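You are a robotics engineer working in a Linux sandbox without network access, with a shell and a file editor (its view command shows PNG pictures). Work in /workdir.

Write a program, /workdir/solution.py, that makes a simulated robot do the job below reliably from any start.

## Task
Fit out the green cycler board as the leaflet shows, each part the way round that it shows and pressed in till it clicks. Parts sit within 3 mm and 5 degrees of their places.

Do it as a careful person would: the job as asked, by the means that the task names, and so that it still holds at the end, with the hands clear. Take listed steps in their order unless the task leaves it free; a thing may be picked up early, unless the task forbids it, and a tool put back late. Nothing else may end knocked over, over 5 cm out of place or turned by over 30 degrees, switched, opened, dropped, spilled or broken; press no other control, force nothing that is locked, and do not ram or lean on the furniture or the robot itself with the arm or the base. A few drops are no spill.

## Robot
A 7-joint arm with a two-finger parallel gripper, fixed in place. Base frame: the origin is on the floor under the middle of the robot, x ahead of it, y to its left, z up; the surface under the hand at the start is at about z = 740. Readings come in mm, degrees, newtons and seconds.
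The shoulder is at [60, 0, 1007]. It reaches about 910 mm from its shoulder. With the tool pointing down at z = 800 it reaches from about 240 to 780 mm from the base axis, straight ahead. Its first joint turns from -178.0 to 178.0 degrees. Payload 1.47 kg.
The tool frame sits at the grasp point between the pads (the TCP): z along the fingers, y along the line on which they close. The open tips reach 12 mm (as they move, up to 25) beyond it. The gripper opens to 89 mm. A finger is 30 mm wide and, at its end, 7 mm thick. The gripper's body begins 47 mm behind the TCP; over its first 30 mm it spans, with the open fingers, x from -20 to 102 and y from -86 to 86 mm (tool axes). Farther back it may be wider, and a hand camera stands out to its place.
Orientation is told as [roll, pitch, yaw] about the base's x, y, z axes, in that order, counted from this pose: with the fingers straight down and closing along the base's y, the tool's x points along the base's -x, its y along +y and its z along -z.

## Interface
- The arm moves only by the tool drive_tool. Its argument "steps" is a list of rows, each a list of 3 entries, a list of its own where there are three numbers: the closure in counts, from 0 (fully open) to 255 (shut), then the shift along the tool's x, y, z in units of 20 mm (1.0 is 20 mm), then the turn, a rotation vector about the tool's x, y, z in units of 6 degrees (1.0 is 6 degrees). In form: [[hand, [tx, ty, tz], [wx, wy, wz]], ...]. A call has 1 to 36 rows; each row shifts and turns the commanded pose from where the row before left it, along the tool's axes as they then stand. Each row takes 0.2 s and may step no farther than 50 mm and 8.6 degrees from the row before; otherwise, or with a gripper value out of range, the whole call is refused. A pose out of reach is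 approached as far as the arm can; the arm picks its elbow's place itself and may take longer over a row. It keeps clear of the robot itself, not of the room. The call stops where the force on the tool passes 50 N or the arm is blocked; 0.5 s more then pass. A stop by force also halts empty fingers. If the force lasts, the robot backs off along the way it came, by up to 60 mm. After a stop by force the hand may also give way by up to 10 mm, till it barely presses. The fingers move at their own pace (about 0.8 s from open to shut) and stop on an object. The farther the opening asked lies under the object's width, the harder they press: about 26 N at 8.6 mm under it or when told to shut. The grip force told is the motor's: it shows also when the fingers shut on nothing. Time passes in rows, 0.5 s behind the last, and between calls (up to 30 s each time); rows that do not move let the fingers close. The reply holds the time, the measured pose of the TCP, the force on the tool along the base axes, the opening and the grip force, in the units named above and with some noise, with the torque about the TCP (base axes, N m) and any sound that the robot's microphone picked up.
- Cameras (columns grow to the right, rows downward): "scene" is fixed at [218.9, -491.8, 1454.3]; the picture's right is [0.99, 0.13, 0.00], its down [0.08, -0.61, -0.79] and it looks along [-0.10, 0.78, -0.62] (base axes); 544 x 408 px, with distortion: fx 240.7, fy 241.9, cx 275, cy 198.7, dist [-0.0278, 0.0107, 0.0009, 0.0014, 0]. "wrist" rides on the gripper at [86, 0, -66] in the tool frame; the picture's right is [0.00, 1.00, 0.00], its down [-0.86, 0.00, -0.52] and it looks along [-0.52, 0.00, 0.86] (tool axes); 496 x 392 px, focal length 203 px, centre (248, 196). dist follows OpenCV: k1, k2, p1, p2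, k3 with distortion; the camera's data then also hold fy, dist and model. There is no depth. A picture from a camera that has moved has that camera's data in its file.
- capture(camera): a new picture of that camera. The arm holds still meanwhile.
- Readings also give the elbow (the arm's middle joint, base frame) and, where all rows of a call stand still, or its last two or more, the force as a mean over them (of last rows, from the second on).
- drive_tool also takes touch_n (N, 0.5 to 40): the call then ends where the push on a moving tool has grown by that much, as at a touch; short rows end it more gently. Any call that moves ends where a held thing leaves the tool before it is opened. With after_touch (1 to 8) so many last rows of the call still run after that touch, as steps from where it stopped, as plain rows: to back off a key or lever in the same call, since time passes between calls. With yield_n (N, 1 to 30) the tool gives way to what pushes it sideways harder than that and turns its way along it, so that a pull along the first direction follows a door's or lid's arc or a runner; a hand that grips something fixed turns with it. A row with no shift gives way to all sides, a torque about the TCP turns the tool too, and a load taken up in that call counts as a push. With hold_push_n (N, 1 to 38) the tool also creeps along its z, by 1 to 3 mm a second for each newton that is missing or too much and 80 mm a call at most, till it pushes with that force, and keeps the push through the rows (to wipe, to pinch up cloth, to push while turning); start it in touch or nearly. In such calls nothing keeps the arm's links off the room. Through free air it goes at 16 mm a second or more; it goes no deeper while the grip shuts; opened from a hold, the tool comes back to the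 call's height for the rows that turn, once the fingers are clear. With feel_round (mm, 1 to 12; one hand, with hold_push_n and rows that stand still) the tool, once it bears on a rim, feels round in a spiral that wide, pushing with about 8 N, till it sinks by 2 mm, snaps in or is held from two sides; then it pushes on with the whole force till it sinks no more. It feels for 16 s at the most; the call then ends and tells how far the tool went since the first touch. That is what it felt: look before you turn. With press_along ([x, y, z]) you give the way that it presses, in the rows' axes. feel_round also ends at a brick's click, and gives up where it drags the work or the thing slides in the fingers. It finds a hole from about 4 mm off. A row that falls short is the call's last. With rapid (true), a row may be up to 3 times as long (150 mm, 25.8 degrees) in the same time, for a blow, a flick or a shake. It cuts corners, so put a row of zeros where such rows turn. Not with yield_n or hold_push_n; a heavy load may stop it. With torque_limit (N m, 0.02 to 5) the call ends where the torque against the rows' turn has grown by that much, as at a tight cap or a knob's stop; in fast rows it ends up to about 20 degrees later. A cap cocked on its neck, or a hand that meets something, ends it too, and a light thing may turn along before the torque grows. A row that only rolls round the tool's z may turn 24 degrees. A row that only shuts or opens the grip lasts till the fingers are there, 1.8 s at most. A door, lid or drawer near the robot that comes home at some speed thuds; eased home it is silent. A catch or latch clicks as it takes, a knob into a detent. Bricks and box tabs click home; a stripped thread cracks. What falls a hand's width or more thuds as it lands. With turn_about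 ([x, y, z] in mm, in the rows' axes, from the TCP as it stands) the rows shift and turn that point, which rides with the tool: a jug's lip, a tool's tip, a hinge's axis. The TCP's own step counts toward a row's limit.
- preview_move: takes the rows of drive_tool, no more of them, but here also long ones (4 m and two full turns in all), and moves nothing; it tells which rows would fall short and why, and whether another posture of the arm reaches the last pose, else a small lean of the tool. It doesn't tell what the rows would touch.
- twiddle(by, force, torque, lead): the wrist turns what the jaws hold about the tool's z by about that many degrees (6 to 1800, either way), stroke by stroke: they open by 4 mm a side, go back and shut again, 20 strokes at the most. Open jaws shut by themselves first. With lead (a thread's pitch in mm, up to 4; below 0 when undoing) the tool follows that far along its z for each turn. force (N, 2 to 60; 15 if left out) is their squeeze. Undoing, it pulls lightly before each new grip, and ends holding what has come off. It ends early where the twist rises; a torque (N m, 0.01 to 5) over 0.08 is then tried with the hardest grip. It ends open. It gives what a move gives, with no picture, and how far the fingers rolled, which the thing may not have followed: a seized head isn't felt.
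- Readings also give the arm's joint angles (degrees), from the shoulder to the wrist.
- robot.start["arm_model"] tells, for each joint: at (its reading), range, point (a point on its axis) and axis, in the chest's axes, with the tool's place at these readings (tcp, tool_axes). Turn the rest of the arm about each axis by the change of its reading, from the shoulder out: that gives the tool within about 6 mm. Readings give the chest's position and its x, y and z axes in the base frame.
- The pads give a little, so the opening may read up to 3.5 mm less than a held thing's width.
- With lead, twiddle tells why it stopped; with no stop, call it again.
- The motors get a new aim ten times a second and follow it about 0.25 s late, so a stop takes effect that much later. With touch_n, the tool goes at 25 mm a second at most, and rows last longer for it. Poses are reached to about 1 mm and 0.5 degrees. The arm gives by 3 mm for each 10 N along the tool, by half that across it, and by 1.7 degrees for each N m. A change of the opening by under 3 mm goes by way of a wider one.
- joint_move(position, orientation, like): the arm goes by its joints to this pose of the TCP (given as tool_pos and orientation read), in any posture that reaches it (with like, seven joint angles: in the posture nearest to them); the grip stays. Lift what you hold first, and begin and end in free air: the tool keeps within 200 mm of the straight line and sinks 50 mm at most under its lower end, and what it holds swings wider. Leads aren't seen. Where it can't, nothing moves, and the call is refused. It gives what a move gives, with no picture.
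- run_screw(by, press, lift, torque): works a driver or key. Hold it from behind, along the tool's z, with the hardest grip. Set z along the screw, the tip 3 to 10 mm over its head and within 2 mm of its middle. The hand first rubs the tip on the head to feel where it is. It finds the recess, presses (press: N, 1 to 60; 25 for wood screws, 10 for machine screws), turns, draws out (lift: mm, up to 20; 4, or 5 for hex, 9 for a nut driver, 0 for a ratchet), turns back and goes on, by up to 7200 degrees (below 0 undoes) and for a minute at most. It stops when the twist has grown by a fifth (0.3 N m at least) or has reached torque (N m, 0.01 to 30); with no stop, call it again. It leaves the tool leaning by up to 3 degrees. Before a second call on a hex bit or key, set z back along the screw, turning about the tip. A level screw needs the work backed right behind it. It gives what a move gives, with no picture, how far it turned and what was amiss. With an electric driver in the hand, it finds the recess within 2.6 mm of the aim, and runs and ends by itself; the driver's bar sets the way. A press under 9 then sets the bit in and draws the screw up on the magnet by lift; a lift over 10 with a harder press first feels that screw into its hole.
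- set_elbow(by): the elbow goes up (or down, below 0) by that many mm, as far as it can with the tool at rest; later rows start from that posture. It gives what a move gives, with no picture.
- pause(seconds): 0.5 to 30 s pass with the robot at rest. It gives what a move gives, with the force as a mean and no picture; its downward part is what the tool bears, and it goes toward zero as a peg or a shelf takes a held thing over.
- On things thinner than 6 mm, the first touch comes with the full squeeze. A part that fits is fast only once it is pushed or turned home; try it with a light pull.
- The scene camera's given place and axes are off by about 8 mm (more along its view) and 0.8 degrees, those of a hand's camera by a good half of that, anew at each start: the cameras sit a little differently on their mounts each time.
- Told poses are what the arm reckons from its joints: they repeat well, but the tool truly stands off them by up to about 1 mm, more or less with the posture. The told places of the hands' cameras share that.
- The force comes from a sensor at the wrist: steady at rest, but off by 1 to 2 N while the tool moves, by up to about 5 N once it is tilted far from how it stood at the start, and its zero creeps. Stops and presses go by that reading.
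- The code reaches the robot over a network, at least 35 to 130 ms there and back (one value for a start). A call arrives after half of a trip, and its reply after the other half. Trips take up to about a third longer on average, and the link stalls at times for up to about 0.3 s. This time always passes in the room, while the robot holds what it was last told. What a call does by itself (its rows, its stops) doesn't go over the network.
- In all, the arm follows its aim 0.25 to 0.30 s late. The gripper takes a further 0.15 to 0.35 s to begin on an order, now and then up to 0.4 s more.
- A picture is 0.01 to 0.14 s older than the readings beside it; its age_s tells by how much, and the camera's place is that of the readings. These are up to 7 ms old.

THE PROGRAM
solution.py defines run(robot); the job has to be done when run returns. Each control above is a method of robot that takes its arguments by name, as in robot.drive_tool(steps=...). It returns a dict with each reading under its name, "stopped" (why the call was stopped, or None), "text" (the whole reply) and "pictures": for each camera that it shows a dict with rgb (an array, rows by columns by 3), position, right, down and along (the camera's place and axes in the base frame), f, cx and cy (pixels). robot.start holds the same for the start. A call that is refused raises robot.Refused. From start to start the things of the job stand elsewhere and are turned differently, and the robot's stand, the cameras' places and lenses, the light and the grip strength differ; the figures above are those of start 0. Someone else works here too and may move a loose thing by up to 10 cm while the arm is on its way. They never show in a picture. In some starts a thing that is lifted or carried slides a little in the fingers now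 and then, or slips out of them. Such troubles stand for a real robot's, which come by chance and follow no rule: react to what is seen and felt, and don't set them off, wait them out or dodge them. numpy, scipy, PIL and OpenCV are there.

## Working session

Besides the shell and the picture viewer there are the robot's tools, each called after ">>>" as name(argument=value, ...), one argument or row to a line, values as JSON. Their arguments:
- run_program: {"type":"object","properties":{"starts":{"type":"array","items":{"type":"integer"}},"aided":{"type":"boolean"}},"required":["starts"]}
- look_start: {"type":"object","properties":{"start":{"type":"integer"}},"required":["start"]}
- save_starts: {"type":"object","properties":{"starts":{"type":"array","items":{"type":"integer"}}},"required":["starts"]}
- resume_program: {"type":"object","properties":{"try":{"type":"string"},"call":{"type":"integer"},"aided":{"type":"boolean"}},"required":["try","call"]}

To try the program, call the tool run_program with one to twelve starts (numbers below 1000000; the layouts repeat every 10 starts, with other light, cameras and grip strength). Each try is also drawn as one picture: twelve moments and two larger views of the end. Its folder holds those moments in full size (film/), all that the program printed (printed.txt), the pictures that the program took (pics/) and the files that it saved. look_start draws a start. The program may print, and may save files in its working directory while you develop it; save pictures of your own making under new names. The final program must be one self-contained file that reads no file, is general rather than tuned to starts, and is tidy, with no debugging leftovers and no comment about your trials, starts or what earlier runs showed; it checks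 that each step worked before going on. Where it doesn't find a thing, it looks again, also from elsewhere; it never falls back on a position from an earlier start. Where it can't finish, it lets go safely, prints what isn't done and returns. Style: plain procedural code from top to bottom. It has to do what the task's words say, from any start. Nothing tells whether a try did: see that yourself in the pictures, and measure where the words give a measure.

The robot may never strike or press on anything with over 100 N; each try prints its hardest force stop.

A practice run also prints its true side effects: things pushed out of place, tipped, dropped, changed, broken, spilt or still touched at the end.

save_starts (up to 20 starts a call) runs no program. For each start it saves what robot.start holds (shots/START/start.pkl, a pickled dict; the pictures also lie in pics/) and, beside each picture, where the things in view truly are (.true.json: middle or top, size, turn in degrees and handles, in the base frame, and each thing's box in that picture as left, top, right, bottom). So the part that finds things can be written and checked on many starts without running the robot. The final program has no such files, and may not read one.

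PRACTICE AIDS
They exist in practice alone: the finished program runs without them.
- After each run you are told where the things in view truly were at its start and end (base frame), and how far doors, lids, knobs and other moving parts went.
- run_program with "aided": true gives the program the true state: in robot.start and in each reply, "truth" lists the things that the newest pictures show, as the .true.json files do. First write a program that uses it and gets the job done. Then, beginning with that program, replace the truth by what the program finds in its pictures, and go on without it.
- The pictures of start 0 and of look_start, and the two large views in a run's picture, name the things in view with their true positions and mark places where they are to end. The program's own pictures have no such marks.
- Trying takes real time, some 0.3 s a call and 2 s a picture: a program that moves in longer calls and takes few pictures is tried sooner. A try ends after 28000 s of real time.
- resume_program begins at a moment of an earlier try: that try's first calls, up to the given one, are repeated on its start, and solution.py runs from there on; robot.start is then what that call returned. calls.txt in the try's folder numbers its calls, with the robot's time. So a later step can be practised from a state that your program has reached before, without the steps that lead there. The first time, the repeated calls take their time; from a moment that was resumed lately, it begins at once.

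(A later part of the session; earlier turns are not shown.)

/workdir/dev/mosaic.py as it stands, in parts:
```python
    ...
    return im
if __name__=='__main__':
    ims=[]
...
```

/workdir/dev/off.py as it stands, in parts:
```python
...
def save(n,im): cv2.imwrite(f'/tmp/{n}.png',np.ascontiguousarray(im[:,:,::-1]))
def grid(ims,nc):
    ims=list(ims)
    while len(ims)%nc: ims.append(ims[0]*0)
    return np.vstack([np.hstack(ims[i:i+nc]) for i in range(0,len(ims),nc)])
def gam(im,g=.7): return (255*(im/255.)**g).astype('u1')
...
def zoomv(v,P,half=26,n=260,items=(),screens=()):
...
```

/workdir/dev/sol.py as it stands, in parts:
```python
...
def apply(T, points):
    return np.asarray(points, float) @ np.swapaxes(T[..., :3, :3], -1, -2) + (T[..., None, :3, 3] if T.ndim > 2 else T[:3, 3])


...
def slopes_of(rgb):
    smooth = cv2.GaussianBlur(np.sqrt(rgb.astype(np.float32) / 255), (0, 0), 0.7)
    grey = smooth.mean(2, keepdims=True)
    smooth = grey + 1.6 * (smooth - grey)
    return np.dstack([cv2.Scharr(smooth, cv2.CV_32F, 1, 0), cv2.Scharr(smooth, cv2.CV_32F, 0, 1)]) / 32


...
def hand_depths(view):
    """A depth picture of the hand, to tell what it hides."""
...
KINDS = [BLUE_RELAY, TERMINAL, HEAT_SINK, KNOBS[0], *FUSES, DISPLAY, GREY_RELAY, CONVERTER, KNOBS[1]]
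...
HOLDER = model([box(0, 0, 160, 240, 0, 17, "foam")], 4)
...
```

```bash
cd /workdir; cat src/d_parts.py src/f_colours.py
```

```text
# ---------------------------------------------------------------- the parts

def relay(paint):
    return [box(0, 0, 26.7, 26.7, 0, 25.8, paint), box(0, -10.5, 22.4, 3.4, 25.8, 25.8, "white"), box(0, 3.5, 19, 3.5, 25.8, 25.8, "dark print"),
            box(8, -3, 1.2, 6.5, -10, 0, "brass"), box(-8, -3, 1.2, 6.5, -10, 0, "brass"), box(0, 9, 6.5, 1.2, -10, 0, "brass")]


def fuse(paint):
    return ([box(0, 0, 28.8, 8.8, 0, 20.9, paint)] + [box(0, y, 14, 0, 8, 18, "light print") for y in (-4.4, 4.4)]
            + [box(x, 0, 8, 1.6, -11, 0, "steel") for x in (-8.4, 8.4)])


def terminal_block():
    return ([box(0, 0, 21.7, 16.7, 0, 17.8, "orange"), box(0, 0, 18, 7, -8, 0, "orange")]
            + [box(x, -8.35, 6, 0, 5, 13, "black") for x in (-5, 5)] + [disc(x, 3, 5.6, 17.8, 17.8, "steel") for x in (-5, 5)])


def converter():
    return ([box(0, 0, 57.8, 35.8, 0, 13, "steel"), box(0, -17.9, 52, 0, 1.5, 11, "red"), box(0, -8.7, 27, 5.5, 13, 13, "dark print")]
            + [box(x, 0, 4.3, 4.3, 13, 13, "black") for x in (-20, 20)] + [box(x, y, 2, 2, -7, 0, "brass") for x, y in ((-22, 0), (22, 8), (22, -8))])


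def heat_sink():
    return ([box(0, 0, 56, 34, 0, 16, "navy")] + [box(x, 0, 3.6, 3.6, -7, 0, "navy") for x in (-20, 20)]
            + [box(4.95 * (k + 0.5), 0, 1.6, 6, 16, 16, "navy") for k in range(-5, 5)]
            + [box(4.95 * (k + 0.5), 0, 1.6, 32, 16, 16, "light print") for k in range(-5, 5)])


def display():
    return [box(0, 0, 55.8, 25.8, 0, 14, "black"), box(0, 3.1, 48, 15.6, 14, 14, "screen"), box(0, -9.3, 48, 4.5, 14, 14, "white"),
            box(0, 0, 32, 2.5, -7, 0, "brass")]


def knob(paint):
    return [disc(0, 0, 19.8, 0, 17, paint), disc(0, 0, 6, 0, 0, "black")]


def marks_of(pieces, skin):
    """For each paint that stands out on a face: that paint, its skin samples, and the plain ones next to them."""
    paints, marks = np.array([b.paint if is_mark(b) else "" for b in pieces])[skin[:, 8].astype(int)], []
    for paint, face in sorted(set(zip(paints, skin[:, 7]))):
        mark = (paints == paint) & (skin[:, 7] == face)
        if paint not in ("", pieces[0].paint):
            near = np.linalg.norm(skin[:, None, :3] - skin[mark, :3], axis=2).min(1) < 4
            marks.append((paint, mark, near & (paints == "") & (skin[:, 7] == face)))
    return marks


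def part_model(name, pieces, fits):
    """fits: the turns about its axis, in degrees, that leave a part looking the same."""
    body, low = pieces[0], min(b.mid[2] - b.half[2] for b in pieces)
    shape = model(pieces, name=name, fits=fits, body=body, paint=body.paint, pins=-low, height=2 * body.half[2], round=body.kind == "round")
    shape.entry = 11 if shape.round else shape.pins
    shape.skins = [skin_samples(pieces, step) for step in (np.sqrt(np.prod(body.half) ** (2 / 3) / 9), 1.7)]
    shape.marks = marks_of(pieces, shape.skins[1])
    edges = edge_samples(shape.solids, 6)
    shape.rim = np.float32(edges[edges[:, 12] == 0, :3])
    return shape


BLUE_RELAY, GREY_RELAY = (part_model(f"{name} relay", relay(paint), (0,)) for name, paint in (("blue", "sky"), ("grey", "grey")))
FUSES = [part_model(f"{paint} fuse", fuse(paint), (0, 180)) for paint in ("red", "yellow", "blue", "green")]
TERMINAL = part_model("terminal block", terminal_block(), (0,))
CONVERTER = part_model("converter", converter(), (0,))
HEAT_SINK = part_model("heat sink", heat_sink(), (0, 180))
DISPLAY = part_model("display", display(), (0,))
KNOBS = [part_model(f"{paint} knob", knob(paint), tuple(range(0, 360, 30))) for paint in ("red", "white")]

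KINDS = [BLUE_RELAY, TERMINAL, HEAT_SINK, KNOBS[0], *FUSES, DISPLAY, GREY_RELAY, CONVERTER, KNOBS[1]]

# The leaflet's steps in their order: each part with its place on the board.
STEPS = ([(shape, (x, 45, 27.2)) for shape, x in zip((BLUE_RELAY, GREY_RELAY, GREY_RELAY, BLUE_RELAY), COLUMNS)]
         + [(shape, (x, -8, 28.2)) for shape, x in zip(FUSES, COLUMNS)]
         + [(TERMINAL, (x, -55, 25.2)) for x in COLUMNS]
         + [(CONVERTER, (105, 47, 24.2)), (HEAT_SINK, (105, 47, 37.2)), (DISPLAY, (105, -6, 24.3))]
         + [(shape, (x, -53, 23.2)) for shape, x in zip(KNOBS, (80, 130))])

HOLDER = model([box(0, 0, 160, 240, 0, 17, "foam")], 4)
BACKDROP = [(model([box(0, 75, 422, 153, 0, 320, None)], 99), shift(0, 108.5, 1) @ turn("x", -33)),
            (model([box(0, 50, 1300, 100, 0, 480, None)], 99), shift(0, 301))]
BENCH = ((-492, 396), (-190, 298))
BENCH_HEIGHT = 740


# ---------------------------------------------------------------- colours

# Each paint's colour in full light, and how far its hue strays.
PAINTS = {"bench": (92, 112, 124, 1), "foam": (195, 133, 133, 1), "board": (48, 88, 48, 1.5), "floor": (180, 140, 95, 1.5),
          "black": (52, 49, 46, 2), "white": (222, 212, 194, 1), "steel": (170, 164, 152, 2), "brass": (200, 160, 70, 2.5),
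          "sky": (77, 119, 166, 1.2), "grey": (162, 157, 151, 1), "red": (186, 52, 43, 1.5), "yellow": (208, 162, 42, 1.5),
          "blue": (53, 83, 146, 1.5), "green": (74, 150, 74, 1.5), "orange": (200, 108, 42, 1.5), "navy": (40, 50, 92, 2),
          "screen": (140, 147, 112, 1)}
PAINT_NUMBER = {paint: n for n, paint in enumerate(PAINTS)}
BLANK = len(PAINTS)
CELLS, CELL_LOW, CELL_SIZE = (25, 110, 100), np.array([2.0, -1.5, -1.7]), np.array([0.15, 0.03, 0.03])


def colour_cells(rgb):
    """Colours as cells in a table of brightness and two hue ratios."""
    light = np.log(rgb + 8.0)
    measures = np.stack([light.mean(-1), light[..., 0] - light[..., 1], light[..., 2] - light[..., 1]], -1)
    return np.ravel_multi_index(tuple(np.moveaxis((measures - CELL_LOW) / CELL_SIZE, -1, 0).astype(int)), CELLS, mode="clip")


def paint_table(red, green, blue, stray):
    """How likely each colour cell is for a paint, in light and shade and with some sheen on it."""
    rng = np.random.default_rng(0)
    light = np.where(rng.random((30000, 1)) < 0.5, rng.normal(0, 0.3, (30000, 1)), rng.uniform(-3.2, 0, (30000, 1)))
    sheen = np.exp(rng.normal(-4.8, 1.4, (30000, 1))) - 0.008
    own = ((np.array([red, green, blue]) + 8) / 263) ** 2.4
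    lit = np.exp(light) * (own + sheen) * (own / own.max()) ** (0.15 * rng.random((30000, 1)) * (-light).clip(0))
    counts = np.bincount(colour_cells((263 * lit.clip(0, 1) ** (1 / 2.4) - 8).clip(0)), minlength=np.prod(CELLS)).reshape(CELLS) / 30000
    return sum(share * ndimage.gaussian_filter(counts, (0.6, wide * stray, wide * stray)) for share, wide in ((0.85, 0.9), (0.15, 2))).ravel()


LIKELY = np.float32([paint_table(*paint) for paint in PAINTS.values()] + [np.zeros(np.prod(CELLS))])
LIKELY[PAINT_NUMBER["navy"]] += paint_table(10, 16, 54, 2.5)
ANY_PAINT, ANY_COLOUR = LIKELY.sum(0), np.float32(2e-5)
LIKELY[PAINT_NUMBER["floor"]] = np.mean([LIKELY[PAINT_NUMBER[paint]] for paint in ("floor", "steel", "black", "bench")], 0)


def cast(origin, rays, piece):
    """How far along each ray a piece is met, in the piece's own frame; very far where it is missed."""
    scale = 1 / np.where(np.abs(rays) < 1e-6, np.float32(1e-6), rays)
    middle, reach = np.float32(piece.mid - origin) * scale, np.float32(piece.half) * np.abs(scale)
    enter, leave = middle - reach, middle + reach
    if piece.kind == "round":
        a, start = (rays[..., :2] ** 2).sum(-1) + 1e-9, (origin - piece.mid)[..., :2]
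        closest = -(rays[..., :2] * start).sum(-1) / a
        inside = closest ** 2 + (piece.half[0] ** 2 - (start ** 2).sum(-1)) / a
        enter[..., 0], leave[..., 0] = closest - np.sqrt(inside.clip(0)), np.where(inside > 0, closest + np.sqrt(inside.clip(0)), -1e6)
    enter = np.maximum(np.maximum(enter[..., 0], enter[..., 1]), enter[..., 2])
    leave = np.minimum(np.minimum(leave[..., 0], leave[..., 1]), leave[..., 2])
    return np.where((enter < leave) & (enter > 0), enter, np.float32(1e6))


def window(view, points, border):
    """The rows and columns of a picture that hold these points, which are given in the camera's axes."""
    pixel, depth = project(view, points)
    size = view.rgb.shape[1::-1]
    if depth.min() < 1:
        return (slice(0, None if depth.max() > 10 else 0),) * 2
    low, high = np.clip(pixel.min(0) - border, 0, size).astype(int), np.clip(pixel.max(0) + border + 1, 0, size).astype(int)
    return slice(low[1], high[1]), slice(low[0], high[0])


def draw(view, things, painted):
    """Enters things in a view's pictures of depth and of the paint that is to be expected."""
    for shape, T in things:
        M = inv(view.cam) @ T
        for piece in shape.solids:
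            part = window(view, apply(M, corners_of(piece.mid, piece.half)), 3)
            if view.rays[part].size:
                depth = cast(inv(M)[:3, 3], view.rays[part] @ np.float32(M[:3, :3]), piece)
                known = painted and piece.paint is not None
                depth = depth if known else cv2.erode(depth, np.ones((3, 3), np.uint8))
                front = depth < view.depth[part]
                view.depth[part][front], view.expected[part][front] = depth[front], PAINT_NUMBER[piece.paint] if known else BLANK


def stage(view):
    """Works out what a view should show of the bench, the board, the holders and the leaflet, and takes the cast out of its colours."""
    rows, columns = view.rgb.shape[:2]
    view.cam = view.told @ S.mount
    view.rays = np.float32(np.dstack([*np.meshgrid(np.arange(columns) - view.centre[0], np.arange(rows) - view.centre[1]), np.full((rows, columns), view.f)]) / view.f)
    to_board = inv(S.board) @ view.cam
    rays = view.rays @ to_board[:3, :3].T
    hand, bench = hand_depths(view), np.float32(to_board[2, 3] / np.maximum(-rays[..., 2], 1e-3))
    x, y = np.moveaxis(to_board[:2, 3] + rays[..., :2] * bench[..., None], -1, 0)
    within = (x > BENCH[0][0] - 300) & (x < BENCH[0][1]) & (y > BENCH[1][0]) & (y < BENCH[1][1])
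    view.depth = np.minimum(hand, bench)
    view.expected = np.where(hand < bench, BLANK, np.where(within, PAINT_NUMBER["bench"], PAINT_NUMBER["floor"])).astype(np.uint8)
    draw(view, S.fixtures, True)
    smooth = cv2.GaussianBlur(view.rgb.astype(np.float32), (0, 0), 0.6)
    light, expected = np.log(smooth[::3, ::3] + 8), view.expected[::3, ::3]
    errors = np.vstack([np.log(np.add(PAINTS[paint][:3], 8)) - light[expected == PAINT_NUMBER[paint]] for paint in ("bench", "foam")])
    for stray in (0.15, 0.08, 0.05):
        fitting = errors[np.ptp(errors - S.tint, axis=1) < stray]
        S.tint = np.median(fitting, 0) if len(fitting) > 300 else S.tint
    view.colours = (smooth + 8) * np.float32(np.exp(S.tint)) - 8
    view.cells, view.light = colour_cells(view.colours), np.log(view.colours + 8).mean(2)
    return view


def cut(view, middle, reach, others):
    """The piece of a staged view round a place (or all of it), with the other parts blanked out; None if it does not show that place."""
    part = (slice(0, None),) * 2 if middle is None else window(view, apply(inv(view.cam), corners_of(middle, np.full(3, reach))), 8)
    if min(view.rgb[part].shape[:2]) < 12:
        return None
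    piece = SimpleNamespace(**vars(view))
    for name in ("rgb", "slopes", "rays", "depth", "expected", "cells", "light"):
        setattr(piece, name, getattr(view, name)[part].copy())
    piece.centre = view.centre - (part[1].start, part[0].start)
    draw(piece, others, False)
    return piece


def evidence(view, paint):
    """For each pixel, from -1 to 1, how much better this paint explains it than what is expected there or any other paint."""
    own = LIKELY[PAINT_NUMBER[paint]][view.cells]
    odds = (own + ANY_COLOUR / 8) / (LIKELY[view.expected, view.cells] + 0.02 * (ANY_PAINT[view.cells] - own) + ANY_COLOUR)
    return np.where(view.expected == BLANK, 0, (np.log(odds) / 2).clip(-1, 1)).astype(np.float32)
```

>>> run_program(
  starts=[45],
)

```text
start 45: the program ran to its end; ended at 8959 s after 5732 calls; force stops 643, the hardest at 182 N; side effects: cycler terminal on the floor; cycler terminal on the floor; cycler knob white on the floor; cycler sink on the floor; cycler leaflet on the floor; picture: runs/016_start45/film.png
truly, at the start (base frame, mm): blue relay middle [328.0, 582.0, 758.0], turned 107.0 degrees; red fuse middle [439.0, 599.0, 744.0], turned 153.0 degrees; terminal block middle [482.0, 106.0, 751.0], turned -133.0 degrees; grey relay middle [332.0, 246.0, 758.0], turned 126.0 degrees; yellow fuse middle [442.0, 518.0, 744.0], turned 81.0 degrees; terminal block middle [843.0, 6.0, 753.0], turned 29.0 degrees; grey relay middle [172.0, 414.0, 758.0], turned -1.0 degrees; blue fuse middle [180.0, 346.0, 744.0], turned -37.0 degrees; terminal block middle [758.0, -77.0, 753.0], turned -114.0 degrees; blue relay middle [319.0, 452.0, 766.0], turned 135.0 degrees; terminal block middle [644.0, -101.0, 753.0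], turned 86.0 degrees; converter module middle [643.0, 91.0, 753.0], turned -139.0 degrees; display module middle [550.0, 58.0, 750.0], turned 132.0 degrees; red knob middle [694.0, 148.0, 748.0], turned 129.0 degrees; white knob middle [528.0, 7.0, 748.0], turned -159.0 degrees; heat sink middle [852.0, 143.0, 751.0], turned 11.0 degrees
truly, at the end (base frame, mm): red fuse middle [351.0, 355.0, 744.0], turned -130.0 degrees; grey relay middle [542.0, 285.0, 776.0], turned -46.0 degrees; terminal block middle [401.0, 285.0, 771.0], turned -45.0 degrees; grey relay middle [507.0, 320.0, 776.0], turned -45.0 degrees; blue fuse middle [386.0, 373.0, 744.0], turned -83.0 degrees; terminal block middle [436.0, 250.0, 771.0], turned -45.0 degrees; blue relay middle [450.0, 98.0, 775.0], turned -151.0 degrees; converter module middle [633.0, 81.0, 753.0], turned -140.0 degrees; red knob middle [428.0, 139.0, 777.0], turned -120.0 degrees; module holder middle [709.0, 24.0, 752.0], turned -45.0 degrees; relay holder middle [500.0, 92.0, 767.0], turned 29.0 degrees
Not done: the blue relay at (25, 45) on the board.
Not done: the red fuse at (-125, -8) on the board.
Not done: the yellow fuse at (-75, -8) on the board.
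Not done: the blue fuse at (-25, -8) on the board.
Not done: the green fuse at (25, -8) on the board.
Not done: the terminal block at (-25, -55) on the board.
Not done: the terminal block at (25, -55) on the board.
Not done: the converter at (105, 47) on the board.
Not done: the heat sink at (105, 47) on the board.
Not done: the display at (105, -6) on the board.
Not done: the red knob at (80, -53) on the board.
Not done: the white knob at (130, -53) on the board.
```

```bash
cd /workdir; wc -l runs/016_start45/log.txt; head -150 runs/016_start45/log.txt | cut -c1-220; tail -1 runs/016_start45/log.txt
```

```text
1332 runs/016_start45/log.txt
 123 #20 stock 16 29 [3.3 0.7 0.9 0.2 0.1 0.1]
 123 #20 ==== step 0 blue relay
 123 #20 plan blue relay 1.3 seat [-387.  104.   10.] t2 y151 tilt 22.0 20.0 [37. 37.] carry 0.5 press 0.8
 159 #21 track [-0.  -0.   0.1  1. ] c1.02 e0.70
 159 #21 refit blue relay 5 [-387.  104.   10.] t2 y151 c0.85 e0.62 lead 0.28
 164 #21 down [-0.5  0.4  0.1 -0.2 -0.1  0.4] [0.2 0.1 0. ]
 167 #21 shut 27.1 26.7 [0.1 0.3 0.5]
 176 #22 in hand [-0.3  0.5 -0.5 -0.   0.4 -0. ] c0.64 e0.64 [-1.4  0.8 -0.1 -0.   1.  -0. ] c0.63 e0.78 slid
 176 #22 board [ 0.1  0.6 -0.3  0.   0.   0. ]
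 180 #22    > stopped in row 3: the force on the tool changed by as much as was asked; the commanded pose now lies on the row's line, as far along as the tool got None [0.  0.7 0.2] 26.9
 180 #22 touch [-0.4  0.7 10.6  0.1  0.1  0.2] [0.  0.7 0.2]
 183 #22    > stopped in row 10: it sank and bears again, or is held from two sides; the commanded pose is now the measured one snap [ 0.7 -0.2  0.7] 26.9
 183 #22 pushed [-0.6  0.5  1.1 -0.   0.1 -0.4] [ 0.7 -0.2  0.7] 1
 188 #23 standing [ 0.  -0.1  1.   0.2 -0.1 -0. ] c1.08 e0.79
 188 #23 ==== step 1 grey relay
 188 #23 plan grey relay 0.6 seat [-379. -125.   10.] t1 y44 tilt 1.0 0.0 [37. 37.] carry 0.4 press 0.6
 194 #24 track [ 0.1 -0.   0.   0.7] c1.14 e0.71
 194 #24 refit grey relay 5 [-378. -125.   10.] t0 y44 c1.05 e0.68 lead 0.17
 199 #24 down [ 0.3 -0.1 -0.2 -0.1  0.1  0.3] [0.3 0.  0.4]
 201 #24 shut 26.9 26.7 [0.4 0.1 0.4]
 210 #25 in hand [-0.   0.1 -0.1 -0.   0.6 -0. ] c0.72 e0.78 [-0.   0.1 -0.1 -0.   0.8 -0. ] c0.71 e0.81 
 210 #25 board [ 0.1  0.2 -0.2  0.   0.   0. ]
 216 #25    > stopped in row 4: the force on the tool changed by as much as was asked; the commanded pose now lies on the row's line, as far along as the tool got None [0.3 0.5 0.2] 26.9
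 216 #25 touch [ 0.5  0.3  9.6 -0.1  0.1  0.3] [0.3 0.5 0.2]
 220 #25    > stopped in row 10: it sank and bears again, or is held from two sides; the commanded pose is now the measured one snap [0.3 0.6 0.8] 26.9
 220 #25 pushed [ 0.5 -0.   0.1  0.1  0.2  0.1] [0.3 0.6 0.8] 1
 224 #26 standing [-0.  -0.   0.7  0.2 -0.2 -0.1] c0.85 e0.79
 224 #26 ==== step 2 grey relay
 224 #26 plan grey relay 0.6 seat [-146. -130.   10.] t1 y170 tilt 1.0 0.0 [37. 37.] carry 0.4 press 0.6
 232 #27 track [-0.6  0.   0.2  0.7] c1.15 e0.66
 232 #27 refit grey relay 5 [-146. -131.   10.] t0 y170 c1.01 e0.66 lead 0.21
 237 #27 down [ 0.5  0.8 -0.1  0.3  0.1  0.1] [0.2 0.4 0.7]
 239 #27 shut 27.1 26.7 [0.5 0.5 1.2]
 249 #28 in hand [-0.  -0.1  0.  -0.   0.6  0. ] c0.54 e0.75 [ 5.1  0.3 -3.7 -0.  -1.5  0. ] c0.66 e0.58 
 249 #28 board [ 0.1  0.1 -0.   0.   0.   0. ]
 255 #28    > stopped in row 3: the force on the tool changed by as much as was asked; the commanded pose now lies on the row's line, as far along as the tool got None [0.2 0.3 0.4] 26.9
 255 #28 touch [ 0.7 -0.9  9.9 -0.2 -0.2 -0.2] [0.2 0.3 0.4]
 259 #28    > stopped in row 10: it sank and bears again, or is held from two sides; the commanded pose is now the measured one snap [0.4 0.5 0.4] 26.9
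 259 #28 pushed [ 0.9 -0.9 -0.   0.4  0.1  0. ] [0.4 0.5 0.4] 1
 263 #29 standing [-0.  -0.1  0.4  0.1 -0.2  0. ] c0.44 e0.80
 263 #29 ==== step 3 blue relay
 263 #29 plan blue relay 0.6 seat [-302.    7.   18.] t3 y179 tilt 3.0 0.0 [37. 37.] carry 0.4 press 0.6
 272 #30 track [-0.  -0.1 -0.4  0.5] c0.43 e0.71
 272 #30 refit blue relay 5 [-302.    7.   18.] t3 y179 c0.30 e0.68 lead 0.36
 276 #30 down [ 0.3  0.1  0.4 -0.1 -0.1  0. ] [0.5 0.4 0.5]
 278 #30 shut 27.6 26.7 [-1.4 -1.5  1.4]
 287 #30    > stopped in row 4: the force on the tool passed its limit at 50 N (the readings are from after the stop); the commanded pose is now the measured one None [-9. -4.  3.] 29.5
 292 #30 lost blue relay [25. 40. 75.] t2 y-0
 403 #50 lost red knob [179.  55.   0.] t1 y-111
 503 #67 lost converter [185. -21.  10.] t34 y-93
 503 #67 ==== step 4 red fuse
 503 #67 plan red fuse 11.9 rest [-319.  190.    5.] t90 y-162 tilt 10.0 10.0 [39. 39.] carry 1.3 press 3.9
 520 #67    > the force on the tool passed its limit at 63 N (the readings are from after the stop); the commanded pose is now the measured one None [-0.5  0.6 -0.6] 38.4
 522 #67    > None thud, thud [0.7 0.5 0.3] 43.2
 525 #68 track [ 0.  -0.3 -0.2  0.7] c0.72 e0.75
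 525 #68 refit red fuse 5 [-319.  190.    5.] t88 y-162 c0.78 e0.69 lead 0.16
 532 #68 down [ 0.1  0.3 -0.2 -0.3  0.1  0. ] [0.7 0.8 0.3]
 534 #68 shut 28.8 28.8 [0.6 0.7 0.3]
 543 #69 in hand [-0.5 -0.   0.1 -0.2  0.   0. ] c0.77 e0.50 [-0.3 -3.7 -2.9 -3.3  0.1  0. ] c0.92 e0.71 slid
 546 #69 set down [-1.3 -0.2  3.   0.1  0.1  0. ] [0.6 0.8 0.3]
 554 #71 lost red fuse [-222.  -22.   21.] t90 y-30
 576 #75 refit red fuse 4 [-219.  -24.   10.] t90 y145 c0.73 e0.41 lead 0.11
 584 #76 refit red fuse 5 [-230.  -41.    4.] t60 y-29 c0.51 e0.35 lead 0.32
 590 #77 refit red fuse 5 [-227.  -47.    8.] t81 y176 c0.67 e0.22 lead 0.31
 590 #77 lost red fuse [-227.  -47.    8.] t81 y176
 704 #97 lost white knob [ 161. -163.   -1.] t1 y-87
 704 #97 lost terminal block [  59. -119.   11.] t91 y80
 704 #97 lost display [ 141. -110.    7.] t3 y177
 704 #97 lost converter [232. 146.  20.] t128 y-93
 704 #97 lost yellow fuse [-265.  137.    5.] t90 y125
 704 #97 lost green fuse [-288.  256.    5.] t89 y16
 830 #114 lost white knob [-442.  237.    5.] t20 y-7
 830 #114 ==== step 5 yellow fuse
 951 #131 lost converter [186. -35.  11.] t38 y-95
1077 #148 lost blue relay [  53. -119.   35.] t17 y-106
1077 #148 plan yellow fuse 13.8 rest [-363.  258.    5.] t90 y158 tilt 21.0 20.0 [43. 39.] carry 1.5 press 4.1
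1103 #148    > the force on the tool passed its limit at 62 N (the readings are from after the stop); the commanded pose is now the measured one None [ 1.2 -7.3  1.9] 42.0
1104 #148    > the force on the tool passed its limit at 63 N (the readings are from after the stop); the commanded pose is now the measured one None [ 1.3 -8.6  2.9] 36.0
1104 #148 plan yellow fuse 16.3 rest [-363.  258.    5.] t90 y158 tilt 21.0 20.0 [43. 39.] carry 1.5 press 4.1
1108 #148    > the force on the tool passed its limit at 65 N (the readings are from after the stop); the commanded pose is now the measured one None [  0.9 -11.9   3. ] 40.8
1109 #148    > the force on the tool passed its limit at 55 N (the readings are from after the stop); the commanded pose is now the measured one None [  6.2 -12.1   4.4] 34.1
1109 #148 plan yellow fuse 18.8 rest [-363.  258.    5.] t90 y158 tilt 21.0 20.0 [43. 39.] carry 1.5 press 4.1
1113 #148    > the force on the tool passed its limit at 69 N (the readings are from after the stop); the commanded pose is now the measured one None [ 2.2 -9.7  3.4] 40.8
1114 #148    > the force on the tool passed its limit at 52 N (the readings are from after the stop); the commanded pose is now the measured one None [ 2.8 -8.5  3.2] 34.3
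1114 #148 plan yellow fuse 18.9 rest [-363.  258.    5.] t90 y158 tilt 50.0 50.0 [50. 39.] carry 2.6 press 7.9
1118 #148    > the force on the tool passed its limit at 72 N (the readings are from after the stop); the commanded pose is now the measured one None [  1.5 -11.5   2.8] 48.7
1120 #148    > the force on the tool passed its limit at 51 N (the readings are from after the stop); the commanded pose is now the measured one None [ 2.9 -6.1  2. ] 39.6
1123 #148    > the force on the tool passed its limit at 72 N (the readings are from after the stop); the commanded pose is now the measured one None [ 1.9 -3.6  1.4] 36.7
1123 #148 plan yellow fuse 19.4 rest [-363.  258.    5.] t90 y158 tilt 40.0 40.0 [45. 39.] carry 2.1 press 6.0
1128 #148    > the force on the tool passed its limit at 51 N (the readings are from after the stop); the commanded pose is now the measured one None [ 1.4 -5.9  1. ] 44.9
1130 #148    > the force on the tool passed its limit at 50 N (the readings are from after the stop); the commanded pose is now the measured one None [ 0.8 -9.   1.7] 41.3
1131 #148    > the force on the tool passed its limit at 61 N (the readings are from after the stop); the commanded pose is now the measured one None [ 2.2 -7.2  1.4] 33.6
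1131 #148 plan yellow fuse 21.3 rest [-363.  258.    5.] t90 y158 tilt 21.0 20.0 [43. 39.] carry 1.5 press 4.1
1136 #148    > the force on the tool passed its limit at 53 N (the readings are from after the stop); the commanded pose is now the measured one None [  2.4 -10.3   3.1] 41.5
1138 #148    > stopped in row 3: the force on the tool passed its limit at 75 N (the readings are from after the stop); the commanded pose is now the measured one None [ 1.8 -5.4  3.8] 31.7
1138 #148 plan yellow fuse 21.4 rest [-363.  258.    5.] t90 y158 tilt 50.0 50.0 [50. 39.] carry 2.6 press 7.9
1143 #148    > the force on the tool passed its limit at 63 N (the readings are from after the stop); the commanded pose is now the measured one None [  2.  -11.3   2.8] 48.0
1145 #148    > the force on the tool passed its limit at 65 N (the readings are from after the stop); the commanded pose is now the measured one None [ 0.4 -8.5  3.6] 42.0
1147 #148    > the force on the tool passed its limit at 66 N (the readings are from after the stop); the commanded pose is now the measured one None [ 4. -5. -1.] 43.7
1147 #148 plan yellow fuse 21.7 rest [-363.  258.    5.] t90 y158 tilt 40.0 40.0 [43. 39.] carry 2.1 press 6.0
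1150 #148    > the force on the tool passed its limit at 56 N (the readings are from after the stop); the commanded pose is now the measured one None [ 4.4 -6.  -2.2] 43.2
1152 #148    > the force on the tool passed its limit at 66 N (the readings are from after the stop); the commanded pose is now the measured one None [ 3.4 -8.8  0.1] 44.4
1152 #148 plan yellow fuse 21.9 rest [-363.  258.    5.] t90 y158 tilt 40.0 40.0 [45. 39.] carry 2.1 press 6.0
1156 #148    > the force on the tool passed its limit at 60 N (the readings are from after the stop); the commanded pose is now the measured one None [ 0.1 -7.4 -2. ] 43.9
1158 #148    > the force on the tool passed its limit at 54 N (the readings are from after the stop); the commanded pose is now the measured one None [ 2.  -8.6  0.8] 38.9
1159 #148    > the force on the tool passed its limit at 61 N (the readings are from after the stop); the commanded pose is now the measured one None [ 1.1 -8.2  4. ] 26.4
1159 #148 plan yellow fuse 23.3 rest [-363.  258.    5.] t90 y158 tilt 31.0 30.0 [52. 42.] carry 3.4 press inf
1166 #148    > the force on the tool passed its limit at 50 N (the readings are from after the stop); the commanded pose is now the measured one None [ 0.  -2.   0.5] 52.3
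1168 #148    > the force on the tool passed its limit at 55 N (the readings are from after the stop); the commanded pose is now the measured one None [ 3.3 -6.2  0.6] 52.1
1170 #148    > the force on the tool passed its limit at 53 N (the readings are from after the stop); the commanded pose is now the measured one None [ 3.5 -6.8  1.2] 49.2
1170 #148 plan yellow fuse 23.8 rest [-363.  258.    5.] t90 y158 tilt 21.0 20.0 [43. 39.] carry 1.5 press 4.1
1175 #148    > the force on the tool passed its limit at 50 N (the readings are from after the stop); the commanded pose is now the measured one None [-2.  -8.   0.3] 42.0
1178 #148    > stopped in row 3: the force on the tool passed its limit at 65 N (the readings are from after the stop); the commanded pose is now the measured one None [ 0.4 -8.6  2.9] 43.2
1178 #148 plan yellow fuse 23.9 rest [-363.  258.    5.] t90 y158 tilt 50.0 50.0 [50. 39.] carry 2.6 press 7.9
1183 #148    > the force on the tool passed its limit at 64 N (the readings are from after the stop); the commanded pose is now the measured one None [ 1.8 -5.8  4.8] 51.6
1184 #148    > the force on the tool passed its limit at 50 N (the readings are from after the stop); the commanded pose is now the measured one None [ 0.1 -7.8  2. ] 48.0
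1186 #148    > the force on the tool passed its limit at 67 N (the readings are from after the stop); the commanded pose is now the measured one None [ 3.5 -7.6  1.7] 46.3
1186 #148 plan yellow fuse 24.2 rest [-363.  258.    5.] t90 y158 tilt 40.0 40.0 [43. 39.] carry 2.1 press 6.0
1191 #148    > the force on the tool passed its limit at 61 N (the readings are from after the stop); the commanded pose is now the measured one None [ 3.1 -7.4  0.5] 46.1
1192 #148    > the force on the tool passed its limit at 53 N (the readings are from after the stop); the commanded pose is now the measured one None [ 2.5 -9.   2.3] 42.7
1192 #148 plan yellow fuse 24.4 rest [-363.  258.    5.] t90 y158 tilt 40.0 40.0 [45. 39.] carry 2.1 press 6.0
1198 #148    > the force on the tool passed its limit at 64 N (the readings are from after the stop); the commanded pose is now the measured one None [-5.4 -9.2  0.8] 44.4
1201 #148    > stopped in row 4: the force on the tool passed its limit at 62 N (the readings are from after the stop); the commanded pose is now the measured one None [ -2.  -10.1   3. ] 45.6
1201 #148 ==== step 6 blue fuse
1201 #148 plan blue fuse 9.2 seat [-325. -162.    5.] t92 y8 tilt 62.0 30.0 [43. 39.] carry 2.0 press 5.4
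1206 #148    > the force on the tool passed its limit at 50 N (the readings are from after the stop); the commanded pose is now the measured one None [ 1.3 -3.4  3.5] 45.1
1208 #148    > the force on the tool passed its limit at 50 N (the readings are from after the stop); the commanded pose is now the measured one None [ 0.4 -2.5  1.9] 42.5
1215 #149 track [-0.4 -0.3 -0.1  0.1] c0.89 e0.63
1215 #149 refit blue fuse 5 [-325. -162.    4.] t92 y8 c0.90 e0.69 lead 0.53
1222 #149 down [-0.3 -0.6  0.2 -0.1  0.1 -0.2] [ 0.7 -0.7  0.2]
1225 #149 shut 30.0 28.8 [ 0.6 -0.5  0.7]
1240 #150 in hand [-0.1  0.1 -0.4 -0.1 -0.  -0. ] c0.53 e0.27 [  0.  -10.1  -4.9   9.6   0.    0. ] c0.60 e0.25 
1243 #150 set down [-1.9 -0.   2.3  0.1 -0.2  0.3] [ 0.7 -0.4 -0.2]
1248 #151 track [-1.2  0.5 -0.3  0.3] c0.90 e0.47
1248 #151 plan blue fuse 10.0 seat [-224.  -23.   21.] t90 y-30 tilt 60.0 30.0 [39. 39.] carry 2.0 press 5.4
1250 #152 track [-0.7  0.2 -0.3  0.4] c0.75 e0.69
1256 #152 down [-0.3  0.3 -0.6  0.4 -0.1  0.5] [ 0.7 -0.1  0.4]
1259 #152 shut 0.0 28.8 [0.5 0.  0.4]
1273 #153 lost blue fuse [-224.  -23.   21.] t90 y-30
1395 #173 lost yellow fuse [-363.  258.    5.] t90 y158
1466 #182    > stopped in row 2: the force on the tool passed its limit at 67 N (the readings are from after the stop); the commanded pose is now the measured one None [-2.8 -1.8  3.5] 88.3
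1470 #182    > stopped in row 2: the force on the tool passed its limit at 60 N (the readings are from after the stop); the commanded pose is now the measured one None [-4.9 -4.4  6.4] 89.3
1478 #183    > the force on the tool passed its limit at 68 N (the readings are from after the stop); the commanded pose is now the measured one None [-1.5 -2.1  2.5] 88.8
1479 #183    > the force on the tool passed its limit at 66 N (the readings are from after the stop); the commanded pose is now the measured one None [-0.5 -0.2  1.8] 85.7
1480 #183    > the force on the tool passed its limit at 50 N (the readings are from after the stop); the commanded pose is now the measured one None [-2.8 -1.7  4. ] 86.4
1484 #183    > the force on the tool passed its limit at 61 N (the readings are from after the stop); the commanded pose is now the measured one None [-4.  -5.2  7.8] 85.2
1485 #183    > the force on the tool passed its limit at 50 N (the readings are from after the stop); the commanded pose is now the measured one None [-3.7 -3.5  7.2] 85.2
1486 #183    > the force on the tool passed its limit at 58 N (the readings are from after the stop); the commanded pose is now the measured one None [-1.5  0.8  3.7] 83.5
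1489 #183    > the force on the tool passed its limit at 79 N (the readings are from after the stop); the commanded pose is now the measured one None [-0.2 -3.1  7.5] 86.9
1490 #183    > the force on the tool passed its limit at 56 N (the readings are from after the stop); the commanded pose is now the measured one None [-6.8 -3.6  8.9] 82.3
8959 #915 end; cpu 1229 fitted 5
```

View /workdir/runs/016_start45/film.png

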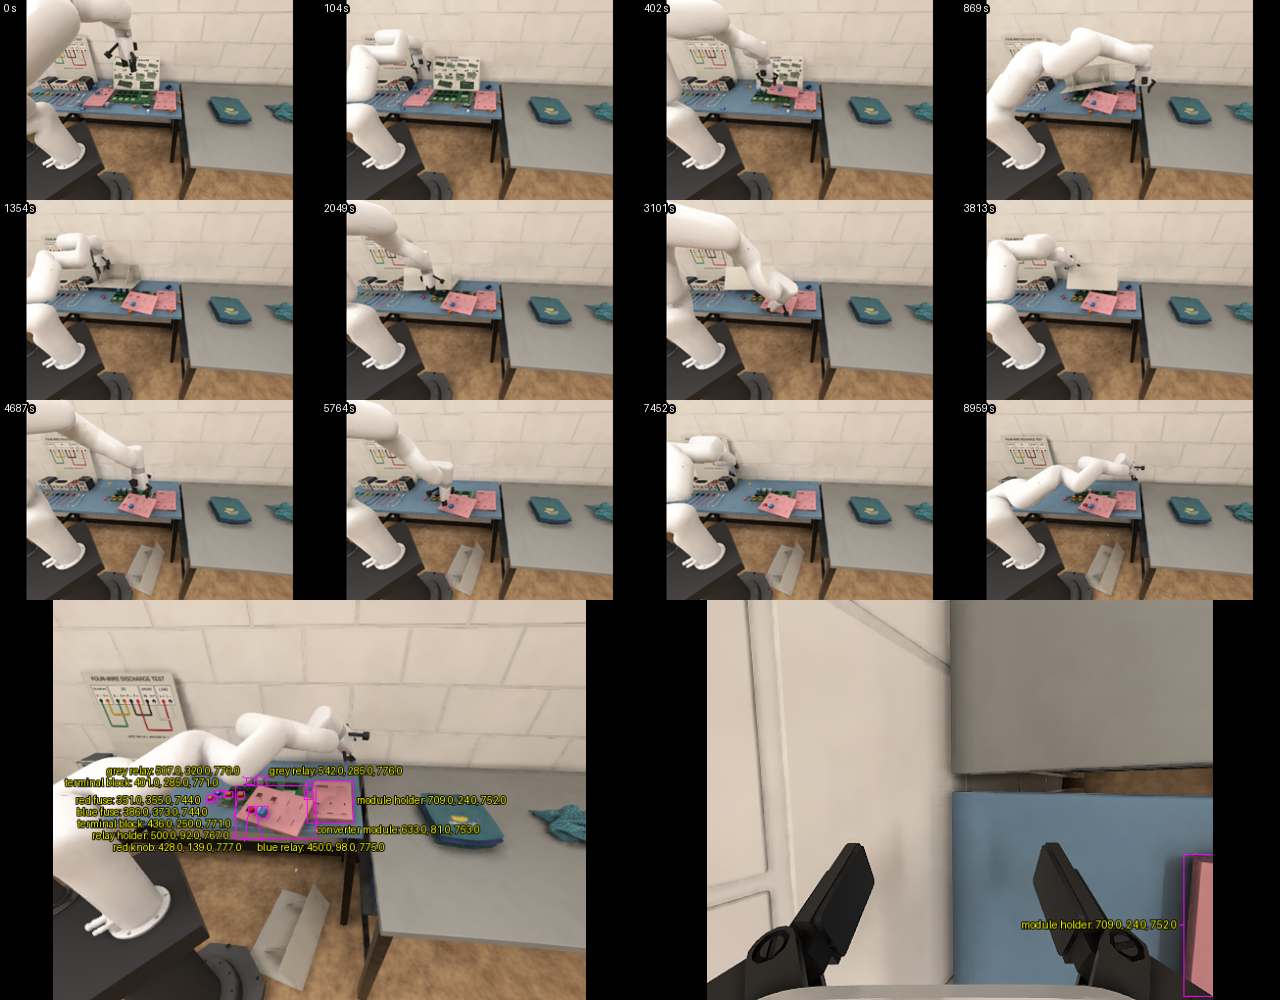

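```bash
cd /workdir
cat dev/off.py; ls runs/016_start45 runs/016_start45/film; sed -n 1,5p runs/016_start45/calls.txt | cut -c1-200; grep -n "" runs/016_start45/calls.txt | awk -F: '$1>170 && $1<215' | cut -c1-200
```

```text
import sys,pickle,time; sys.path.insert(0,'/workdir/dev')
from sol import *
import sol
np.set_printoptions(precision=2,suppress=True,linewidth=170)
def save(n,im): cv2.imwrite(f'/tmp/{n}.png',np.ascontiguousarray(im[:,:,::-1]))
def grid(ims,nc):
    ims=list(ims)
    while len(ims)%nc: ims.append(ims[0]*0)
    return np.vstack([np.hstack(ims[i:i+nc]) for i in range(0,len(ims),nc)])
def gam(im,g=.7): return (255*(im/255.)**g).astype('u1')
def tool_of(st): return pose(Rotation.from_euler('xyz',st['orientation'],degrees=True).as_matrix()@np.diag([-1.,1,-1]),st['tool_pos'])
def mkview(c,he=np.eye(4),bias=None):
    w=c['pictures']['wrist']; st=c.get('state',c)
    v=SimpleNamespace(rgb=w['rgb'],f=w['f'],centre=np.array([w['cx'],w['cy']])-.5,told=camera_pose(w),tool=tool_of(st),opening=st['opening'],tag=c.get('tag'),truth=c.get('truth'))
    v.tool=v.tool.copy(); v.tool[:3,3]=v.told[:3,3]-v.tool[:3,:3]@CAMERA_IN_TOOL
    v.lens=None; v.cam=v.told@he; v.slopes=slopes_of(v.rgb); v.depth=hand_depths(v); return v
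def zoomv(v,P,half=26,n=260,items=(),screens=()):
    t=v.cam[:3,3]; a=unit(P-t); r=unit(np.cross(a,[1e-3,0,1.])); d=np.cross(a,r); dist=np.linalg.norm(P-t)
    g=(np.arange(n)+.5-n/2)/n*2*half; X,Y=np.meshgrid(g,g)
    uv,dd=project(v,apply(inv(v.cam),P+X[...,None]*r+Y[...,None]*d))
    im=gam(cv2.remap(v.rgb,uv[...,0].astype('f4'),uv[...,1].astype('f4'),cv2.INTER_CUBIC))
    for sh,T in items:
        s=edges_seen(v,sh,T[None])[0]; Q=apply(T,sh.edges[s,:3])-t
        xy=np.c_[Q@r,Q@d]/(Q@a)[:,None]*dist/(2*half)*n+n/2-.5
        for p in xy: cv2.circle(im,tuple(int(k) for k in np.round(p*4)),4,(255,0,255),-1,cv2.LINE_AA,2)
    return im
def mkscene(c):
    w=c['pictures']['scene']; return SimpleNamespace(rgb=w['rgb'],f=w['f'],centre=np.array([w['cx'],w['cy']])-.5,cam=camera_pose(w),lens=w.get('dist'),depth=np.full(w['rgb'].shape[:2],1e6,'f4'))
def bpose(u,v,yaw=0): return turn('z',-45)@shift(u,v,740)@turn('z',yaw)
def show6(A,B): return offset(A,B)*[1,1,1,57.3,57.3,57.3]
def calib(V,rough):
    r=[board_in_view(v,rough) for v in V]; ok=[i for i,x in enumerate(r) if x[1]>.25]
    b,m=calibrate([V[i] for i in ok],[r[i][0] for i in ok],740); return b,m,np.array([x[1] for x in r])
def setup(s,f=None,first=1):
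    cal=pickle.load(open('/workdir/dev/cal.pkl','rb')); B,m=cal[s]; S.board=B; S.mount=m; S.tint=np.zeros(3)
    S.fixtures=[(BOARD,B),*[(sh,B@T) for sh,T in BACKDROP]]
    V=[stage(mkview(c,m)) for c in pickle.load(open(f or f'/workdir/runs/004_start{s}/out.pkl','rb'))[first:]]
    H=find_holders(V); S.fixtures+=[(HOLDER,T) for T in H]; S.fitted=[]; S.loose=[]; S.mistakes=[]; S.held=None; lay_ground()
    return [stage(v) for v in V]
TR=pickle.load(open('/workdir/dev/truth.pkl','rb'))
def truths(s,shape): return [e for e in TR[s%10] if e['name'].startswith(shape.name)]
def setup30(s): return setup(s,f'/workdir/runs/015_start{s}/out.pkl')
def bbox_mid(shape,T): c=shape.corners; return apply(T,(c.min(0)+c.max(0))/2)

def err(shape,T,e):
    tilt=np.degrees(np.arccos(np.clip(T[2,2],-1,1))); yaw=np.degrees(np.arctan2(T[1,0],T[0,0]))
    per=1e-3 if shape.round else 360/len(shape.fits)
    return np.linalg.norm(bbox_mid(shape,T)-e['centre']),tilt-e.get('tilt',0),(yaw-e.get('yaw',0)+per/2)%per-per/2
def world(L):
    w=pickle.load(open(f'/workdir/dev/world{L}.pkl','rb')); B=S.board=w['board']; S.clutter=w['clutter']; S.rests=w['rests']; S.failures=[]; S.grips=getattr(S,'grips',{}); S.fitted=[]; S.held=None
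    S.fixtures=[(BOARD,B),*[(sh,B@T) for sh,T in BACKDROP],*[(HOLDER,T) for T in w['holders']]]; lay_ground()
    S.loose=[SimpleNamespace(shape=[k for k in KINDS if k.name==n][0],pose=T) for n,T in w['loose']]
    S.arm=read_arm(pickle.load(open(f'/workdir/shots/{L}/start.pkl','rb')))
runs/016_start45:
calls.txt
film
film.png
log.txt
out.pkl
pics
printed.txt
solution.py

runs/016_start45/film:
00_0s.png
01_104s.png
02_402s.png
03_869s.png
04_1354s.png
05_2049s.png
06_3101s.png
07_3813s.png
08_4687s.png
09_5764s.png
10_7452s.png
11_8959s.png
1 1.8 s drive_tool
2 8.4 s joint_move
3 9.2 s drive_tool
4 9.2 s capture
5 10.3 s drive_tool
171:171 285.9 s joint_move
172:172 287.3 s drive_tool
173:173 289.2 s drive_tool
174:174 290.2 s drive_tool
175:175 291.7 s drive_tool
176:176 293.6 s drive_tool
177:177 294.8 s joint_move
178:178 295.6 s drive_tool
179:179 295.7 s capture
180:180 296.8 s drive_tool
181:181 301.9 s joint_move
182:182 302.7 s drive_tool
183:183 302.8 s capture
184:184 303.9 s drive_tool
185:185 306.8 s joint_move
186:186 307.5 s drive_tool
187:187 307.6 s capture
188:188 308.8 s drive_tool
189:189 310.3 s joint_move
190:190 311.1 s drive_tool
191:191 311.1 s capture
192:192 312.2 s drive_tool
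193:193 315.4 s joint_move
194:194 316.2 s drive_tool
195:195 316.2 s capture
196:196 317.4 s drive_tool
197:197 321.4 s joint_move
198:198 322.1 s drive_tool
199:199 322.2 s capture
200:200 323.3 s drive_tool
201:201 326.2 s joint_move
202:202 326.9 s drive_tool
203:203 327.0 s capture
204:204 328.1 s drive_tool
205:205 329.5 s joint_move
206:206 330.3 s drive_tool
207:207 330.4 s capture
208:208 331.5 s drive_tool
209:209 333.4 s joint_move
210:210 334.2 s drive_tool
211:211 334.3 s capture
212:212 335.4 s drive_tool
213:213 338.5 s joint_move
214:214 339.3 s drive_tool
```

```bash
cd /workdir; cat > dev/pv.py <<'E'
# usage: pv.py RUNDIR ncols scale n1 n2 ... ; n or n:z (zoom on fitted part)
import sys,glob; sys.path.insert(0,'/workdir/dev')
from off import *
def load(run):
    d=glob.glob(f'/workdir/runs/{run}*')[0]; return pickle.load(open(d+'/out.pkl','rb'))
def vw(o,n):
    c=o['views'][n]; v=SimpleNamespace(**c); v.lens=None; v.cam=v.told@o['mount']; v.slopes=slopes_of(v.rgb); v.depth=hand_depths(v); return v
def kind(n): return [k for k in KINDS if k.name==n][0]
if __name__=='__main__':
    o=load(sys.argv[1]); nc=int(sys.argv[2]); sc=float(sys.argv[3]); ims=[]
    W,H=int(496*sc),int(392*sc)
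    for a in sys.argv[4:]:
        p=a.split(':'); n=int(p[0]); v=vw(o,n)
        if len(p)==1: im=cv2.resize(gam(v.rgb),(W,H),interpolation=cv2.INTER_AREA if sc<1 else cv2.INTER_CUBIC)
        else:
            fs=[f for f in o['fits'] if f[0]==n]
            if len(p)>3: P=apply(o['board'],[float(x) for x in p[2].split(',')]); half=float(p[3]); items=[]
            else:
                sh=kind(fs[-1][1]); P=apply(fs[-1][2],sh.body.mid); half=float(p[2]) if len(p)>2 else sh.body.half.max()+16; items=[(sh,fs[-1][2])]
            z=zoomv(v,P,half,H,items if p[1]=='z' else ()); im=np.zeros((H,W,3),'u1'); im[:,:H]=z
        cv2.putText(im,a.split(':')[0],(3,14),0,.5,(255,255,0),1); ims.append(im)
    if all(':' in a for a in sys.argv[4:]): ims=[i[:,:H] for i in ims]
    save('a',grid(ims,nc))
E
python dev/pv.py 016 3 0.8 30 30:p:40 31 67 68 69
```

```text
(no output)
```

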